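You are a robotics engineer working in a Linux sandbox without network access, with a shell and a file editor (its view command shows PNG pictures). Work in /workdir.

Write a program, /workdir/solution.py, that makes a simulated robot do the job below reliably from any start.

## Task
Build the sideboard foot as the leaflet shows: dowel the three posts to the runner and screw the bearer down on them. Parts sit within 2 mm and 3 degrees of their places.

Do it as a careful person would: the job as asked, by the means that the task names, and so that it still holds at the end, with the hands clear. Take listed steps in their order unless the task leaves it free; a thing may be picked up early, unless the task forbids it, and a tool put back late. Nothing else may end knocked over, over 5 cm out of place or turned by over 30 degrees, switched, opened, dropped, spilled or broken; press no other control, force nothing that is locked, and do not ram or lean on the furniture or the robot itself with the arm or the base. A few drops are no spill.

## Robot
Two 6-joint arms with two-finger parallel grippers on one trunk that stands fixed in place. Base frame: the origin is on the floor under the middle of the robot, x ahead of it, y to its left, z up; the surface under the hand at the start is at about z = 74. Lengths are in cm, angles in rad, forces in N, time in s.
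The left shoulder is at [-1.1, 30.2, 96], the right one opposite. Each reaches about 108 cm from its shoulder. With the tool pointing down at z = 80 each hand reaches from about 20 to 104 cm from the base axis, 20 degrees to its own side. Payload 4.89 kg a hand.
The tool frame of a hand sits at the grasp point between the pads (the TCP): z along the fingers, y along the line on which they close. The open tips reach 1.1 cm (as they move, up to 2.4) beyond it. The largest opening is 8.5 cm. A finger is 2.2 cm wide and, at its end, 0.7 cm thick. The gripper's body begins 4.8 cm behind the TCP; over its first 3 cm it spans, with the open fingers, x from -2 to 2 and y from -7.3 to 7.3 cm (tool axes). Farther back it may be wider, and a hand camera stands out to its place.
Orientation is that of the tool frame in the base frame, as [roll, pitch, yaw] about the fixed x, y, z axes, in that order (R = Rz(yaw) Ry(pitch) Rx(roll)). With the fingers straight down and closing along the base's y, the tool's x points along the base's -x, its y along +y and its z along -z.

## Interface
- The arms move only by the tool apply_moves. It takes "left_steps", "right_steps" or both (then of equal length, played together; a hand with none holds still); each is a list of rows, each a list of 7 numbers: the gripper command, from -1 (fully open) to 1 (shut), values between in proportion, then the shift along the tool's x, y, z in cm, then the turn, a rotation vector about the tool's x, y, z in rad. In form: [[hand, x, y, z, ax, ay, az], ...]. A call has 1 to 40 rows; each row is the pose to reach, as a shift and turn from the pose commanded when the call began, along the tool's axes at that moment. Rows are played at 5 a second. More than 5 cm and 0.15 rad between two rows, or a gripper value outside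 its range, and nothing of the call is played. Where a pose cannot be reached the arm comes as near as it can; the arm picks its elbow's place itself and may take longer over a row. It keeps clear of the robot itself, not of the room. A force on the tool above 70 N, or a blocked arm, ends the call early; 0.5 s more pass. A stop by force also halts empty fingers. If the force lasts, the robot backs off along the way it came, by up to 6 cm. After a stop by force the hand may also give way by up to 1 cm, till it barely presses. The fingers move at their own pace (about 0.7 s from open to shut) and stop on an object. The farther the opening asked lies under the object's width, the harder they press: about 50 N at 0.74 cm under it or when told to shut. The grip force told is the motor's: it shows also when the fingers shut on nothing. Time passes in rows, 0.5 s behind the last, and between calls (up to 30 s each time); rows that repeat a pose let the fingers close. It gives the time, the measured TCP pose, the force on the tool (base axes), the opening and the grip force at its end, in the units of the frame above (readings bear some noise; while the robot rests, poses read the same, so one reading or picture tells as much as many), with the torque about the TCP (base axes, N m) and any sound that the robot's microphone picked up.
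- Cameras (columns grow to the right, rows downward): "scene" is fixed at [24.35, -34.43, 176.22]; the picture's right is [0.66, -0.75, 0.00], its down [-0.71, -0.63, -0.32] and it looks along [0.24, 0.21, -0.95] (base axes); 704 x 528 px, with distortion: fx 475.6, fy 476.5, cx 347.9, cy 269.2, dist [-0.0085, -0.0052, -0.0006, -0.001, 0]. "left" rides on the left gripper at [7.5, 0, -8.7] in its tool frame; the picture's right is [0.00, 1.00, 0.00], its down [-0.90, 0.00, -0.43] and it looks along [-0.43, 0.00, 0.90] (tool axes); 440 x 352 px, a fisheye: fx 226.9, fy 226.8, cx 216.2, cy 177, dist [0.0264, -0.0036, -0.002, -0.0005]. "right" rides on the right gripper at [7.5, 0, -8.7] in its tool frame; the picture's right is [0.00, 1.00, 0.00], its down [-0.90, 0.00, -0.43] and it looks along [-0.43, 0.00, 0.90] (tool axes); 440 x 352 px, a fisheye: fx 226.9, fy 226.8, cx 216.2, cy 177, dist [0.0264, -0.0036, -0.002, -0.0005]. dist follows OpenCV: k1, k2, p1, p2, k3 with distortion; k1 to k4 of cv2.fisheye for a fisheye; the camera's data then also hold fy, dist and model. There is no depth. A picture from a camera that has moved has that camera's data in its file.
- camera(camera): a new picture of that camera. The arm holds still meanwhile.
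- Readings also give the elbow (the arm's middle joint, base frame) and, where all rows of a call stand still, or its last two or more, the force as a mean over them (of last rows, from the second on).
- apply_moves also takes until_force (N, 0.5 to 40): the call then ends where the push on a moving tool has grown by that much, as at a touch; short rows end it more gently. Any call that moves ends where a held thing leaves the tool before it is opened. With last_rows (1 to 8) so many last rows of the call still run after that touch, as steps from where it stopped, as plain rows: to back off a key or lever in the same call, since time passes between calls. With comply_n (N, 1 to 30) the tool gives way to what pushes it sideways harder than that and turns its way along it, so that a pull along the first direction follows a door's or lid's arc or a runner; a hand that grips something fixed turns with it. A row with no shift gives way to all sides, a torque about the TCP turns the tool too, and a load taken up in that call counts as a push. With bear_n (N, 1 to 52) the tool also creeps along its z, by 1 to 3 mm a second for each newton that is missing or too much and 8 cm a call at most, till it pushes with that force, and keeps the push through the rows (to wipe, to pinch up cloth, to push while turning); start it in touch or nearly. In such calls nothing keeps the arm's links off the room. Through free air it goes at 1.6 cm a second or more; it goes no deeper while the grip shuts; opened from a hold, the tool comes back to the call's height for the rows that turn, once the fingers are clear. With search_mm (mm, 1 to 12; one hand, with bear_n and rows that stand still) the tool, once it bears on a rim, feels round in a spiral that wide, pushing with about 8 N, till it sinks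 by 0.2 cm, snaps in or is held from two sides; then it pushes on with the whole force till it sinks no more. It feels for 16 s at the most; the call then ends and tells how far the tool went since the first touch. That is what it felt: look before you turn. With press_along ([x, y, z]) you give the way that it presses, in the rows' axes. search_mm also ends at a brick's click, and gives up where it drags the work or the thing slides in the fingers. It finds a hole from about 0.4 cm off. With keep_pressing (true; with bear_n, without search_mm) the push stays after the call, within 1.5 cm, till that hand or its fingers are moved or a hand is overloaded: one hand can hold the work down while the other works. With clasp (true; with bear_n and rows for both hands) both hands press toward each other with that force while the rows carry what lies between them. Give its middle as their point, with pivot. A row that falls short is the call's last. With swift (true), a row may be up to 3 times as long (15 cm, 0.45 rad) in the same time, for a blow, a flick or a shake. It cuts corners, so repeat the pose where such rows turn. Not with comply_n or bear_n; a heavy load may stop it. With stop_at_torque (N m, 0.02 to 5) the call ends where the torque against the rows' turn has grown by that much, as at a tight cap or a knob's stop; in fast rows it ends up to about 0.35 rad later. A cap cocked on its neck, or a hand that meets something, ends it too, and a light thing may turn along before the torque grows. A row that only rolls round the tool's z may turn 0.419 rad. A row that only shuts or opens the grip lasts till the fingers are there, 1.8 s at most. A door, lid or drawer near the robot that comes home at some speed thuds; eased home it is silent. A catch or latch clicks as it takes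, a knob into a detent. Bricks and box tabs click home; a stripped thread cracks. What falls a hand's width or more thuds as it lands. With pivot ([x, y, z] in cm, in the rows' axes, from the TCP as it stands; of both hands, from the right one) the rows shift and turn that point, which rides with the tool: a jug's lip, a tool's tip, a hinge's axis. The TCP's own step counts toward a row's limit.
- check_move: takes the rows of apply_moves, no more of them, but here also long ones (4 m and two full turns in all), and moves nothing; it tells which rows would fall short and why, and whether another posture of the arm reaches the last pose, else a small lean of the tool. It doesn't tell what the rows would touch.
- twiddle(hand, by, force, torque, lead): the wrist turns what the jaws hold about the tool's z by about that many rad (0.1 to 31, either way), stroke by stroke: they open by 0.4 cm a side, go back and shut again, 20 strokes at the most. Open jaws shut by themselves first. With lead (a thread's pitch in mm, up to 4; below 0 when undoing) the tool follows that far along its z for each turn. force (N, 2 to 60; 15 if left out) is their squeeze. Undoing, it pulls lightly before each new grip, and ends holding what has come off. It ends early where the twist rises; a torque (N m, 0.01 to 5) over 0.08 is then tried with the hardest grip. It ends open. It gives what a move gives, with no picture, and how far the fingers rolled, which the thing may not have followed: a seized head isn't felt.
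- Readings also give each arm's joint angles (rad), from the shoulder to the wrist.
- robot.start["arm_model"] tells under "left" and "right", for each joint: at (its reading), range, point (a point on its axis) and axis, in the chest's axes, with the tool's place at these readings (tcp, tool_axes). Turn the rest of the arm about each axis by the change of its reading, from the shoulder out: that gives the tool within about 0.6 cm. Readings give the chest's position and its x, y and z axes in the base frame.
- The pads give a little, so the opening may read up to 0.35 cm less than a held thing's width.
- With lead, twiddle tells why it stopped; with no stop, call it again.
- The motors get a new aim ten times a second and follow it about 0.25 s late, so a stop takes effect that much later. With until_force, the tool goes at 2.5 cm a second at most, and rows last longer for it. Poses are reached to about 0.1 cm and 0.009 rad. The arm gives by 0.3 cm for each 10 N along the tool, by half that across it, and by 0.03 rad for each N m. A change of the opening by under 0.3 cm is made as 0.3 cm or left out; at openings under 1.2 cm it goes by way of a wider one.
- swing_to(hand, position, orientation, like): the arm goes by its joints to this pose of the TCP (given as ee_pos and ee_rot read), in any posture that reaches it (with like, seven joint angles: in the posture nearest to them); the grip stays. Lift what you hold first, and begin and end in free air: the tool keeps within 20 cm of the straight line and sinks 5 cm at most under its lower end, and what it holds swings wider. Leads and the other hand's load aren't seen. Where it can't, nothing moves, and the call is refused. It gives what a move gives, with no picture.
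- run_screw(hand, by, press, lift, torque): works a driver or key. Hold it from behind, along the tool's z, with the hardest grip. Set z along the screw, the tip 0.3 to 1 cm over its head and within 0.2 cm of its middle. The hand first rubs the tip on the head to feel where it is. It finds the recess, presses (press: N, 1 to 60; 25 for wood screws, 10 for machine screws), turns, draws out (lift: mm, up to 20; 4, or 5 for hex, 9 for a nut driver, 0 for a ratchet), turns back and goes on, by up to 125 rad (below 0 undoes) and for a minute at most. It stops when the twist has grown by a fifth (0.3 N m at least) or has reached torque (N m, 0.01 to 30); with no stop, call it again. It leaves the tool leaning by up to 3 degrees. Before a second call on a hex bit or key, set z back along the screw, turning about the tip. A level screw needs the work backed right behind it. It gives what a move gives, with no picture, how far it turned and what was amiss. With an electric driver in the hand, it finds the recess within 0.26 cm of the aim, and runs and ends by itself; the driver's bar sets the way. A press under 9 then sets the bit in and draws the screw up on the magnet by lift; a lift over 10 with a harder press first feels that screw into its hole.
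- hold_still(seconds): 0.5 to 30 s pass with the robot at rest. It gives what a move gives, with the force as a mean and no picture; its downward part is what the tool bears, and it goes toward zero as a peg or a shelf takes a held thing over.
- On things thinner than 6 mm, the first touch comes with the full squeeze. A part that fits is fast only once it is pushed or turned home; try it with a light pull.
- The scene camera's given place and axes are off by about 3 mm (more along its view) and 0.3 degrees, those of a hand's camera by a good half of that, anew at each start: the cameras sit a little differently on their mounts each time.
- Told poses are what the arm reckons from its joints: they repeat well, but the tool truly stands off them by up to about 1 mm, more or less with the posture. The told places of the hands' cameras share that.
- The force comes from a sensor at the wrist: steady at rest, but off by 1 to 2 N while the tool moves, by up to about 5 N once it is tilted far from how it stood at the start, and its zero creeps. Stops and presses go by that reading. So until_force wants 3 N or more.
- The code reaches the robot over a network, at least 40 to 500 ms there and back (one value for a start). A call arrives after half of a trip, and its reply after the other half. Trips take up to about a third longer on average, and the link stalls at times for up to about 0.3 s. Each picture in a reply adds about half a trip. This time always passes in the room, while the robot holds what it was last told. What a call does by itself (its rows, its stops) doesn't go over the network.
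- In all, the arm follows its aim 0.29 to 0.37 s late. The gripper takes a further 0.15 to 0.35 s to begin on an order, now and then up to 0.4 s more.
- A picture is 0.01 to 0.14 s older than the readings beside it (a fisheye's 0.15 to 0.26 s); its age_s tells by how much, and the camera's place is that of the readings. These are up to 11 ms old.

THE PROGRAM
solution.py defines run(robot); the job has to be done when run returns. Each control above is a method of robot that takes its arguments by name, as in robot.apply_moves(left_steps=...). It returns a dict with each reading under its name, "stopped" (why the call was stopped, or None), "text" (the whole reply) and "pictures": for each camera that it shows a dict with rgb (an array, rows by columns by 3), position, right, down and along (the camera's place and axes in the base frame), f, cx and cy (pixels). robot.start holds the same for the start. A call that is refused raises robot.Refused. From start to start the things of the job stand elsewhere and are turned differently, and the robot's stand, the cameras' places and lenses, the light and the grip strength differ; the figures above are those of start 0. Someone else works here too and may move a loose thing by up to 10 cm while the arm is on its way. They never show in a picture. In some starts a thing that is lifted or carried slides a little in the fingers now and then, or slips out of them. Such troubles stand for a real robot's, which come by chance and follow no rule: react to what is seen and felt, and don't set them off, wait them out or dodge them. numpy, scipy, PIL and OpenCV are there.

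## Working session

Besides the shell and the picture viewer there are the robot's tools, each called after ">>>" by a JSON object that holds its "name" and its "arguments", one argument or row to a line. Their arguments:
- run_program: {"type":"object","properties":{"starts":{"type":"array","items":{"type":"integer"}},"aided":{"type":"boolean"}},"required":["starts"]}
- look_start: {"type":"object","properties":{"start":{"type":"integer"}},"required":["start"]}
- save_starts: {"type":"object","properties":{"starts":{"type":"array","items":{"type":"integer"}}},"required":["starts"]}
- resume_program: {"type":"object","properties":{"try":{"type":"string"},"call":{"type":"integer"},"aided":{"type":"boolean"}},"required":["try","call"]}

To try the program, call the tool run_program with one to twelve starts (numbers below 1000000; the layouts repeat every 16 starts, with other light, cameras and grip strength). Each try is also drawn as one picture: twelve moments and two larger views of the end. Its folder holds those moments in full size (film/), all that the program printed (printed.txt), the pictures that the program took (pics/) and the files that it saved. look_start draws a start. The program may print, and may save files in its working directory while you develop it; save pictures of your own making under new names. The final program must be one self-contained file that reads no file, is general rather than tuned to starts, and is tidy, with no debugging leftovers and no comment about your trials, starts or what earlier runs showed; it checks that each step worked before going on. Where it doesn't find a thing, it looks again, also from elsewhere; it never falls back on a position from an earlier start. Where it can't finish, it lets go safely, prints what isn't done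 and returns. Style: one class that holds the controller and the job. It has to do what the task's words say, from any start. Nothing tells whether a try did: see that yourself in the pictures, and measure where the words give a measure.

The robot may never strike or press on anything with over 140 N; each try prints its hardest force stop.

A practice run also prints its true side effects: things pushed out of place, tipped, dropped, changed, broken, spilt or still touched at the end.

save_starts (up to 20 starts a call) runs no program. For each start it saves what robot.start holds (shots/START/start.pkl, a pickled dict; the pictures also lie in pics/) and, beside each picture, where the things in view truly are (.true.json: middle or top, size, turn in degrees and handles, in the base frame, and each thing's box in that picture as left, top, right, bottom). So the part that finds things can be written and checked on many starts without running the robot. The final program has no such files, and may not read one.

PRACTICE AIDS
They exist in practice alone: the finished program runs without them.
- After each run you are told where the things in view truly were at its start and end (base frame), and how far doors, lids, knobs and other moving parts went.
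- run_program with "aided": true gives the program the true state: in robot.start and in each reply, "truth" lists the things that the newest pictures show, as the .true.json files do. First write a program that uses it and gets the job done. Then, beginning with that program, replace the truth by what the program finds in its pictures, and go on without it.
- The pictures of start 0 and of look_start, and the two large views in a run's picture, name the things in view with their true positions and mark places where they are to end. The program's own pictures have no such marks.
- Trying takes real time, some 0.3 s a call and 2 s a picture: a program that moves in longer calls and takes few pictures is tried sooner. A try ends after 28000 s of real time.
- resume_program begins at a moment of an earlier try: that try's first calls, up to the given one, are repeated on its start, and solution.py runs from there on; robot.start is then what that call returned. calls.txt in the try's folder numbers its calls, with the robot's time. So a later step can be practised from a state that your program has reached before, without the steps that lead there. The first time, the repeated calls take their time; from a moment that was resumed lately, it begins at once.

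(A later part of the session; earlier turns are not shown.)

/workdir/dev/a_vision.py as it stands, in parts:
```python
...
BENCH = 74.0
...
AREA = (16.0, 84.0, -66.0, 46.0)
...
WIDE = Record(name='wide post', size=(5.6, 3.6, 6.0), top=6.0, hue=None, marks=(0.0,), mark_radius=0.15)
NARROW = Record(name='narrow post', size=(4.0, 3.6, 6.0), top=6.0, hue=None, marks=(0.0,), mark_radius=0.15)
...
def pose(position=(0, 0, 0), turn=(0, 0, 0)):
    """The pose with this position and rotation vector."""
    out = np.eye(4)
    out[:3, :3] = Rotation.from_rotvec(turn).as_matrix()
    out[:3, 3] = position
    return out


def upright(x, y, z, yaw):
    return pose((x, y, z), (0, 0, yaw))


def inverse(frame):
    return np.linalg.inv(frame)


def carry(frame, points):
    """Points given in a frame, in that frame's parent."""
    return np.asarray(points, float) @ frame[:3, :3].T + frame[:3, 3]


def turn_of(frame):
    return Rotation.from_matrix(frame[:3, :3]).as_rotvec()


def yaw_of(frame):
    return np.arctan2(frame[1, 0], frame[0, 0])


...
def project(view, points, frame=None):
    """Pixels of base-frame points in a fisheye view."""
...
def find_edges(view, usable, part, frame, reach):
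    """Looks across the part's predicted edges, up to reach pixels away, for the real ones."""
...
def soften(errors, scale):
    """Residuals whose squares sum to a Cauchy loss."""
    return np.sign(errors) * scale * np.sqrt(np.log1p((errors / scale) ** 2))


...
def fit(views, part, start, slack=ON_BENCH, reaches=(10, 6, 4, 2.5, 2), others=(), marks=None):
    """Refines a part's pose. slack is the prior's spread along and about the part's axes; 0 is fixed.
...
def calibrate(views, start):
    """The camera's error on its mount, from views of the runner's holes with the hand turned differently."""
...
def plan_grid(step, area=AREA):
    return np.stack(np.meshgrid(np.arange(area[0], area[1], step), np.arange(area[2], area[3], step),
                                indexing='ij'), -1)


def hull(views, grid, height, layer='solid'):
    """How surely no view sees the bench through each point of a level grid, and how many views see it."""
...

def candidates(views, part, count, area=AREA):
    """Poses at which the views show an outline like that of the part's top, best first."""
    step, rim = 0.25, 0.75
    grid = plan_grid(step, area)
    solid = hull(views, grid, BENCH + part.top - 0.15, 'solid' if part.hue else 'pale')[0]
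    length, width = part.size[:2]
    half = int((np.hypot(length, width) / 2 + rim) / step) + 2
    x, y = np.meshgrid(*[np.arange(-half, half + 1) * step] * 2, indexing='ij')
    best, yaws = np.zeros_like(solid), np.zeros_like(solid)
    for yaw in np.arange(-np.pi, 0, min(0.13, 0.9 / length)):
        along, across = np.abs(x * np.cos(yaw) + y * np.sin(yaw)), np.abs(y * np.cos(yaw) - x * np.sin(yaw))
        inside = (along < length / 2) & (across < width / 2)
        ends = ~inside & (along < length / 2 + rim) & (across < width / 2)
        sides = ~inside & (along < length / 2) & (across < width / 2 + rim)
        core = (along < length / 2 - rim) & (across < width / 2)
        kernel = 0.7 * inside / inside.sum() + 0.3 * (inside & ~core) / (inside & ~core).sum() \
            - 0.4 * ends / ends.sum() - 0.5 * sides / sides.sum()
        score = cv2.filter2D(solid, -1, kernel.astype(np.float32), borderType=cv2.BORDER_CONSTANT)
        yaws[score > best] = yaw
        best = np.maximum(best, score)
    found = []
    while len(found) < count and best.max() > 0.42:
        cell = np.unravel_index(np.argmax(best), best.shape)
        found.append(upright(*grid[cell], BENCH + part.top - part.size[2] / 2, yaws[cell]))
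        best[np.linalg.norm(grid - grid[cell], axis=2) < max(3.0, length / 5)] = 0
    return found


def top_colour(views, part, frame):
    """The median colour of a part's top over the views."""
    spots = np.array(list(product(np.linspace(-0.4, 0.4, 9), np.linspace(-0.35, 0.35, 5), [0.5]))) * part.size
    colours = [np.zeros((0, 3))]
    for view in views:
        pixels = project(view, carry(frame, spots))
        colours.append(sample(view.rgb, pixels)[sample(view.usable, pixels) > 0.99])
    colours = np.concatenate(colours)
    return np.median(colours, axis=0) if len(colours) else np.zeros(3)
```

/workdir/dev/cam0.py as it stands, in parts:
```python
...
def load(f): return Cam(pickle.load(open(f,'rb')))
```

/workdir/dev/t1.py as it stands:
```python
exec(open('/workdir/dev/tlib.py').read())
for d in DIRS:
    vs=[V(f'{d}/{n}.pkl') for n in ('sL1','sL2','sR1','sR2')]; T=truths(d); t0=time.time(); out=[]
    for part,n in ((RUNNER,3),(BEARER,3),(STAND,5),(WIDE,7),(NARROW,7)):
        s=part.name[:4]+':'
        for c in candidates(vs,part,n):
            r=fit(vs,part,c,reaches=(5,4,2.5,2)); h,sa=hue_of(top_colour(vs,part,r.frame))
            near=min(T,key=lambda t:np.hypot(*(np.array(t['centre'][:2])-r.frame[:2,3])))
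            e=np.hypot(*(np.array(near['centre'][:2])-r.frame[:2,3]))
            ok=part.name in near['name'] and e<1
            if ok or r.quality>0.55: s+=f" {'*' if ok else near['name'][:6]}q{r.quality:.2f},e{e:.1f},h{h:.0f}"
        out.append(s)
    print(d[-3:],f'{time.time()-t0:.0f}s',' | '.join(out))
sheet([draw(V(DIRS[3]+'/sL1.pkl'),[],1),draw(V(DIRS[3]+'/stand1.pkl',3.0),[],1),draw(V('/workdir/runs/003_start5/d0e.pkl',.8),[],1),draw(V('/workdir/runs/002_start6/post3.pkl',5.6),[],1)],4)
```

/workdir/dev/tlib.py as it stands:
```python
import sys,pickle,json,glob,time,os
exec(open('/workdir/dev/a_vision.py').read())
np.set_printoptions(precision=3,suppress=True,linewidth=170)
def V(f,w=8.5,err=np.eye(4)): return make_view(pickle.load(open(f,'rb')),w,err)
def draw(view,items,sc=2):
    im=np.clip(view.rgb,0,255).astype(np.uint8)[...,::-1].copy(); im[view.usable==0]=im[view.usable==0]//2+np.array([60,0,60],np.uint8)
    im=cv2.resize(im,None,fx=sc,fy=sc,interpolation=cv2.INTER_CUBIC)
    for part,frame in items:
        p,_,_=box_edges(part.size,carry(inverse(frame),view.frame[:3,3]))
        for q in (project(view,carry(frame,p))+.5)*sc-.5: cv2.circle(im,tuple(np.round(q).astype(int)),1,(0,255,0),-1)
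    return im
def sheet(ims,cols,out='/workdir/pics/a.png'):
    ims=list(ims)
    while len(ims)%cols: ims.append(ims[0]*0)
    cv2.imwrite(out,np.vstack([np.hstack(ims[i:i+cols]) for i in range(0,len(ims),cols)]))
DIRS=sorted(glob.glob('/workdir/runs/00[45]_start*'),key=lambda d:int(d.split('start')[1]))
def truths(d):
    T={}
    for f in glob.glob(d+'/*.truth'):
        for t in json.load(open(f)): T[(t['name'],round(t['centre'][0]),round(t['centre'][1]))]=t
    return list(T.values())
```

View /workdir/pics/a.png

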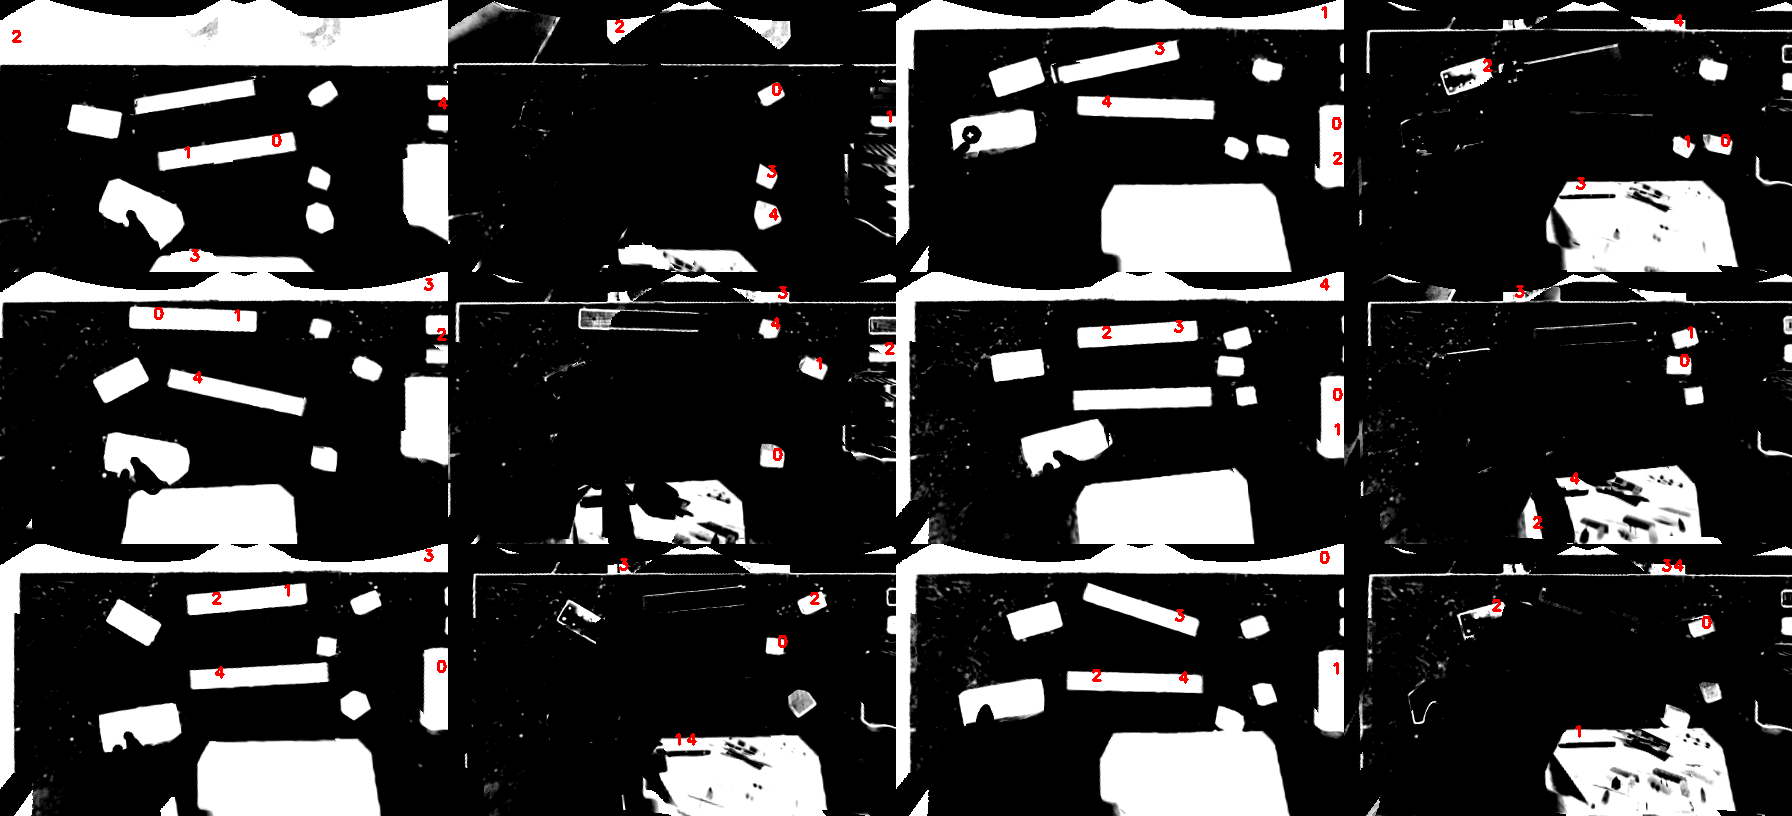

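```bash
cd /workdir; python3 - <<'E'
s=open('dev/a_vision.py').read()
a=s.index("def candidates("); b=s.index("def top_colour")
s=s[:a]+'''def candidates(views, part, count, area=AREA):
    """Poses at which the views show an outline like that of the part's top, best first."""
    step, gap, rim = 0.25, 0.4, 1.2
    grid = plan_grid(step, area)
    solid, seen = hull(views, grid, BENCH + part.top - 0.1, 'solid' if part.hue else 'pale')
    solid[seen == 0] = 0.6
    length, width = part.size[:2]
    half = int((np.hypot(length, width) / 2 + rim) / step) + 2
    x, y = np.meshgrid(*[np.arange(-half, half + 1) * step] * 2, indexing='ij')
    best, yaws = np.zeros_like(solid), np.zeros_like(solid)
    for yaw in np.arange(-np.pi, 0, min(0.13, 0.9 / length)):
        along = np.abs(x * np.cos(yaw) + y * np.sin(yaw)) - length / 2
        across = np.abs(y * np.cos(yaw) - x * np.sin(yaw)) - width / 2
        zones = [(0.7, (along < 0) & (across < 0)),
                 (0.3, (along < 0) & (along > -0.8) & (across < 0)),
                 (-0.45, (along > gap) & (along < rim) & (across < 0)),
                 (-0.45, (across > gap) & (across < rim) & (along < 0))]
        kernel = sum(weight * zone / zone.sum() for weight, zone in zones)
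        score = cv2.filter2D(solid, -1, kernel.astype(np.float32), borderType=cv2.BORDER_REPLICATE)
        yaws[score > best] = yaw
        best = np.maximum(best, score)
    found = []
    while len(found) < count and best.max() > 0.45:
        cell = np.unravel_index(np.argmax(best), best.shape)
        found.append(upright(*grid[cell], BENCH + part.top - part.size[2] / 2, yaws[cell]))
        best[np.linalg.norm(grid - grid[cell], axis=2) < max(3.0, length / 5)] = 0
    return found


'''+s[b:]
open('dev/a_vision.py','w').write(s)
E
sed -i 's/r.quality>0.55/r.quality>0.68/' dev/t1.py; python3 dev/t1.py
cat > dev/t3.py <<'E'
exec(open('/workdir/dev/tlib.py').read())
CAL={}
for d in DIRS:
    T=truths(d); t=[t for t in T if t['name']=='foot runner'][0]; s=d[-3:]; fr=[]
    for H in 'LR':
        vs=[V(f'{d}/run{H}{i}.pkl') for i in range(3)]
        e,f,r=calibrate(vs,upright(*t['centre'],np.radians(t['yaw']))); CAL[d,H]=e; fr.append(f)
        s+=f" {H} {np.round(e[:3,3],2)} {np.round(turn_of(e)*1e3,1)} n{len(r)//2} rms{r.std():.2f} d{np.round(f[:2,3]-t['centre'][:2],2)}"
    print(s,'LR',np.round(fr[0][:2,3]-fr[1][:2,3],2),round(1e3*(yaw_of(fr[0])-yaw_of(fr[1])),1))
pickle.dump(CAL,open('/workdir/dev/cal.pkl','wb'))
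E
python3 dev/t3.py
```

```text
t96 3s runn: *q0.92,e0.1,h22 | bear: *q0.73,e0.2,h23 foot rq0.69,e2.2,h21 | stan: *q0.85,e0.3,h38 | wide: *q0.90,e0.1,h45 *q0.93,e0.1,h41 | narr: *q0.89,e0.0,h33
t97 3s runn: *q0.87,e0.2,h21 | bear: *q0.62,e0.1,h22 | stan: *q0.75,e0.4,h36 | wide: *q0.93,e0.1,h55 *q0.88,e0.1,h39 narrowq0.68,e0.9,h-175 | narr: *q0.85,e0.1,h-174
t98 3s runn: *q0.75,e0.1,h23 | bear: *q0.74,e0.1,h24 | stan: *q0.65,e0.2,h52 | wide: *q0.91,e0.2,h86 *q0.79,e0.1,h143 | narr: *q0.81,e0.1,h158 wide pq0.79,e0.8,h78
t99 3s runn: *q0.91,e0.2,h22 | bear: *q0.78,e0.2,h21 | stan: *q0.45,e0.6,h53 | wide: *q0.93,e0.3,h59 *q0.94,e0.3,h139 | narr: *q0.90,e0.3,h46
100 3s runn: *q0.80,e0.3,h23 foot bq0.74,e1.5,h21 | bear: *q0.99,e0.2,h21 | stan: *q0.95,e0.1,h37 | wide: *q0.91,e0.5,h-162 *q0.95,e0.3,h93 narrowq0.69,e0.5,h-171 | narr: *q0.87,e0.3,h-170
101 3s runn: *q0.96,e0.3,h22 | bear: *q0.83,e0.3,h22 | stan: *q0.94,e0.2,h35 | wide: *q0.97,e0.3,h130 *q0.95,e0.4,h77 | narr: *q0.88,e0.4,h52 wide pq0.73,e1.2,h74
102 3s runn: *q0.94,e0.3,h21 | bear: *q0.78,e0.2,h21 | stan: *q0.94,e0.2,h36 | wide: *q0.89,e0.3,h39 narrowq0.79,e0.7,h100 *q0.88,e0.4,h62 | narr: *q0.96,e0.3,h41
103 3s runn: *q0.89,e0.2,h22 | bear: *q0.86,e0.2,h25 foot rq0.74,e1.6,h22 | stan: *q0.43,e0.5,h57 | wide: *q0.85,e0.4,h-171 *q0.93,e0.4,h74 | narr: *q0.94,e0.3,h-172
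104 3s runn: *q0.93,e0.2,h20 | bear: *q0.81,e0.2,h22 | stan: *q0.89,e0.2,h33 | wide: *q0.94,e0.3,h83 *q0.94,e0.2,h55 narrowq0.75,e0.8,h50 | narr: *q0.98,e0.2,h56 wide pq0.68,e1.0,h57
105 3s runn: *q0.86,e0.4,h21 | bear: *q0.84,e0.3,h25 | stan: *q0.92,e0.3,h42 | wide: *q0.92,e0.2,h54 *q0.89,e0.2,h40 narrowq0.78,e0.5,h54 | narr: *q0.98,e0.3,h54 wide pq0.72,e0.7,h53
106 3s runn: *q0.96,e0.2,h22 | bear: *q0.75,e0.2,h23 | stan: *q0.81,e0.3,h50 | wide: *q0.92,e0.2,h47 *q0.93,e0.3,h97 | narr: *q0.90,e0.2,h39 wide pq0.72,e1.2,h51
108 3s runn: *q0.61,e0.3,h22 | bear: *q0.62,e0.4,h25 | stan: *q0.83,e0.2,h35 | wide: *q0.65,e0.6,h-153 *q0.81,e0.5,h111 | narr: *q0.79,e0.6,h57
109 3s runn: *q0.71,e0.4,h21 | bear: *q0.72,e0.4,h22 | stan: *q0.86,e0.3,h41 | wide: *q0.71,e0.2,h36 *q0.65,e0.1,h59 | narr: *q0.62,e0.1,h27
111 3s runn: *q0.83,e0.2,h23 | bear: *q0.79,e0.2,h22 | stan: *q0.64,e0.1,h36 | wide: *q0.77,e0.3,h-151 *q0.75,e0.4,h87 | narr: *q0.90,e0.4,h38 wide pq0.74,e1.0,h-148
t96 L [-0.01  0.02 -0.05] [1.7 0.9 0.5] n11 rms0.10 d[0.09 0.06] R [ 0.31 -0.03  0.28] [ 0.4 -1.9  0.4] n11 rms0.13 d[-0.03 -0.  ] LR [0.12 0.06] 4.0
t97 L [ 0.04 -0.07  0.17] [ 0.6 -0.5 -2.7] n11 rms0.12 d[0.01 0.1 ] R [ 0.16 -0.19 -0.16] [ 3.1 -2.   0.9] n11 rms0.06 d[ 0.07 -0.01] LR [-0.06  0.11] 2.2
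t98 L [-0.05 -0.01 -0.21] [ 2.7 -1.8  3.5] n11 rms0.12 d[-0.07  0.04] R [-0.06  0.19 -0.11] [-1.2 -1.  -0.3] n11 rms0.06 d[0.07 0.02] LR [-0.14  0.02] -1.4
t99 L [-0.06  0.12 -0.35] [1.1 1.5 2.1] n11 rms0.08 d[-0.17 -0.12] R [ 0.06 -0.05  0.15] [ 1.2  3.1 -0.4] n11 rms0.10 d[ 0.03 -0.1 ] LR [-0.19 -0.02] -4.1
100 L [ 0.16  0.08 -0.07] [-0.4  2.8 -1.2] n11 rms0.11 d[ 0.06 -0.02] R [ 0.05 -0.01 -0.14] [-0.5 -2.8 -0.9] n11 rms0.13 d[ 0.06 -0.04] LR [-0.    0.02] 3.8
101 L [ 0.01  0.24 -0.11] [4.  0.5 3.4] n11 rms0.08 d[-0.1  -0.07] R [0.02 0.05 0.07] [-1.3 -1.5  3.8] n11 rms0.06 d[ 0.02 -0.09] LR [-0.12  0.03] -0.4
102 L [ 0.14  0.16 -0.1 ] [-1.8 -1.8  0.5] n11 rms0.09 d[-0.07  0.02] R [-0.12  0.08  0.16] [0.5 0.2 0.9] n11 rms0.08 d[-0.01  0.05] LR [-0.06 -0.03] 1.9
103 L [-0.13 -0.12 -0.29] [ 1.3 -0.2 -0.7] n11 rms0.09 d[0.1  0.01] R [ 0.09 -0.07  0.07] [ 1.1  0.9 -4.8] n11 rms0.16 d[-0.04 -0.03] LR [0.14 0.04] -2.5
104 L [-0.02  0.05  0.08] [ 1.3 -2.   4.9] n11 rms0.08 d[-0.04 -0.04] R [0.11 0.12 0.15] [ 0.9 -0.3  4.8] n11 rms0.10 d[0.03 0.02] LR [-0.06 -0.06] -0.1
105 L [ 0.19 -0.06  0.05] [-1.4 -0.1  0.4] n11 rms0.09 d[-0.07 -0.02] R [0.21 0.07 0.05] [-0.9  2.7 -2.1] n11 rms0.10 d[-0.08 -0.08] LR [0.01 0.07] -2.2
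106 L [-0.03 -0.09  0.18] [-3.1  0.1  4.3] n11 rms0.08 d[ 0.02 -0.1 ] R [ 0.14 -0.11 -0.15] [-1.1  0.2  3.4] n11 rms0.12 d[0.02 0.01] LR [-0.  -0.1] 1.0
108 L [-0.    0.19  0.21] [-1.5  1.4  3.1] n11 rms0.09 d[-0.18 -0.05] R [-0.04 -0.01  0.16] [0.6 0.  2.4] n11 rms0.08 d[ 0.01 -0.04] LR [-0.19 -0.01] -1.4
109 L [ 0.07  0.15 -0.3 ] [-1.9 -2.1 -3.1] n11 rms0.13 d[-0.13  0.07] R [-0.01  0.03 -0.29] [0.1 4.2 3.3] n11 rms0.09 d[-0.03  0.03] LR [-0.1   0.04] 3.5
111 L [ 0.06  0.19 -0.49] [ 1.1  3.4 -2.7] n11 rms0.08 d[ 0.   -0.08] R [-0.08 -0.03 -0.02] [0.5 4.2 0.9] n11 rms0.11 d[ 0.01 -0.02] LR [-0.01 -0.06] 3.4
```

```bash
cd /workdir; cat > dev/t4.py <<'E'
exec(open('/workdir/dev/tlib.py').read())
CAL=pickle.load(open('/workdir/dev/cal.pkl','rb'))
def fitsize(vs,size,top,xy,yaw,fixbottom=True,reaches=(6,4,2.5,2,2)):
    x=np.array([*xy,yaw,*size,top],float); x0=x.copy()
    def un(x): 
        sz=np.array([x[3],x[4],x[6]-74 if fixbottom else x[5]]); return sz,upright(x[0],x[1],x[6]-sz[2]/2,x[2])
    for reach in reaches:
        sz,f=un(x); part=Record(size=sz,marks=())
        seen=[find_edges(v,v.usable,part,f,reach) for v in vs]
        def res(y):
            s2,f2=un(y); return np.concatenate([s.weights*soften(np.sum((project(v,carry(f2,s.points/sz*s2))-s.pixels)*s.normals,1),.7) for v,s in zip(vs,seen)]+[(y-x0)/1.0])
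        x=least_squares(res,x).x
    return x,un(x)
ims=[]; S=[];Dv=[];B=[]
for d in DIRS:
    T=truths(d); g=lambda n:[t for t in T if t['name']==n][0]
    t=g('screw stand'); vs=[V(f'{d}/stand{i}.pkl',3,CAL[d,'R']) for i in range(2)]+[V(f'{d}/sR1.pkl',8.5,CAL[d,'R'])]
    x,(sz,f)=fitsize(vs,(12,6,3.9),77.9,t['centre'][:2],np.radians(t['yaw'])); S.append([*(x[:2]-t['centre'][:2]),*sz])
    t=g('electric cross screwdriver'); vs=[V(f'{d}/{n}.pkl',8.5,CAL[d,'R']) for n in ('drv','sR1','sR2')]
    x,(sz,f)=fitsize(vs,(4.2,4.2,10),96.6,t['centre'][:2],np.radians(t['yaw']),False,(3,3,2.5,2)); Dv.append([*(x[:2]-t['centre'][:2]),*sz,x[6]])
    a=np.radians(t['yaw']); c=np.array(t['centre'][:2])+4.2*np.array([np.cos(a),np.sin(a)])
    x2,(sz2,f2)=fitsize(vs,(16,6,7),81,c,a); B.append([*(carry(inverse(f),f2[:3,3])[:2]),*sz2])
    if d[-2:] in('98','04','11','03'): ims.append(draw(vs[0],[(Record(size=sz),f),(Record(size=sz2),f2)])[:500,140:740])
for n,A in (('stand',S),('drv',Dv),('block',B)): print(n,np.median(A,0),np.std(A,0))
for d in DIRS:
    T=[t for t in truths(d) if t['name'].endswith(' post') and t['centre'][1]<36]; s=d[-3:]
    sv=[V(f'{d}/{n}.pkl',8.5,CAL[d,n[1]]) for n in ('sL1','sL2','sR1','sR2')]
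    for i in range(3):
        v=V(f'{d}/post{i}.pkl',8.5,CAL[d,'L']); t=min(T,key=lambda t:np.linalg.norm(t['centre'][:2]-v.tool[:2,3]))
        c=min(candidates(sv,WIDE,8)+candidates(sv,NARROW,8),key=lambda c:np.linalg.norm(c[:2,3]-t['centre'][:2]))
        rs=[fit([v,*sv[:2]],p,c@pose(turn=(0,0,a)),reaches=(8,6,4,2.5,2)) for p in (WIDE,NARROW) for a in (0,np.pi/2)]
        r=max(rs,key=lambda r:r.quality)
        s+=f" | {t['name'][:1]}{r.part.name[:1]} {' '.join(f'{r.quality:.2f}' for r in rs)} m{len(r.marks)} e{np.linalg.norm(r.frame[:2,3]-t['centre'][:2]):.2f}"
    print(s)
sheet(ims,2)
E
python3 dev/t4.py
```

```text
stand [ 0.006 -0.011 12.021  6.     3.906] [0.052 0.055 0.027 0.028 0.042]
drv [-0.038 -0.019  3.947  3.873 10.37  96.415] [0.073 0.046 0.072 0.134 0.144 0.19 ]
block [ 4.312  0.114 18.551  7.033  6.981] [0.502 0.109 0.918 0.024 0.053]
t96 | ww 0.88 0.30 0.63 0.41 m1 e0.09 | nn 0.61 0.42 0.91 0.60 m1 e0.07 | ww 0.94 0.38 0.59 0.45 m1 e0.04
t97 | ww 0.88 0.28 0.61 0.51 m1 e0.09 | nn 0.65 0.40 0.92 0.59 m1 e0.19 | ww 0.96 0.34 0.60 0.49 m1 e0.16
t98 | ww 0.94 0.35 0.65 0.40 m1 e0.12 | nn 0.64 0.40 0.93 0.57 m1 e0.07 | ww 0.88 0.32 0.60 0.46 m1 e0.13
t99 | ww 0.98 0.45 0.80 0.54 m1 e0.15 | nn 0.66 0.45 0.91 0.59 m1 e0.21 | ww 0.98 0.47 0.76 0.59 m1 e0.17
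100 | ww 0.95 0.32 0.80 0.41 m1 e0.09 | nn 0.64 0.49 0.95 0.56 m1 e0.04 | ww 0.98 0.35 0.66 0.54 m1 e0.05
101 | ww 0.95 0.26 0.81 0.48 m1 e0.13 | nn 0.54 0.42 0.87 0.52 m1 e0.15 | ww 0.95 0.35 0.64 0.44 m1 e0.11
102 | ww 1.00 0.49 0.63 0.48 m1 e0.10 | nn 0.69 0.55 0.95 0.54 m1 e0.10 | ww 0.90 0.46 0.63 0.52 m1 e0.12
103 | ww 0.86 0.43 0.63 0.44 m1 e0.15 | nn 0.66 0.57 0.95 0.58 m1 e0.10 | ww 0.94 0.58 0.75 0.61 m1 e0.13
104 | ww 0.96 0.33 0.66 0.47 m1 e0.12 | nn 0.69 0.47 1.00 0.44 m1 e0.11 | ww 0.96 0.22 0.75 0.53 m1 e0.05
105 | ww 0.98 0.26 0.65 0.44 m1 e0.09 | nn 0.60 0.29 0.97 0.48 m1 e0.01 | ww 0.94 0.40 0.74 0.59 m1 e0.06
106 | ww 0.98 0.29 0.77 0.56 m1 e0.13 | nn 0.50 0.50 0.85 0.52 m1 e0.11 | ww 0.95 0.37 0.56 0.46 m1 e0.12
108 | ww 0.93 0.29 0.65 0.47 m1 e0.18 | nn 0.65 0.53 0.92 0.57 m1 e0.21 | ww 0.89 0.27 0.61 0.49 m1 e0.28
109 | ww 0.94 0.48 0.75 0.47 m1 e0.15 | nn 0.72 0.49 0.98 0.46 m1 e0.13 | ww 0.97 0.39 0.72 0.62 m1 e0.08
111 | ww 0.88 0.51 0.66 0.50 m1 e0.06 | nn 0.67 0.55 0.99 0.61 m1 e0.09 | ww 0.92 0.36 0.69 0.59 m1 e0.08
```

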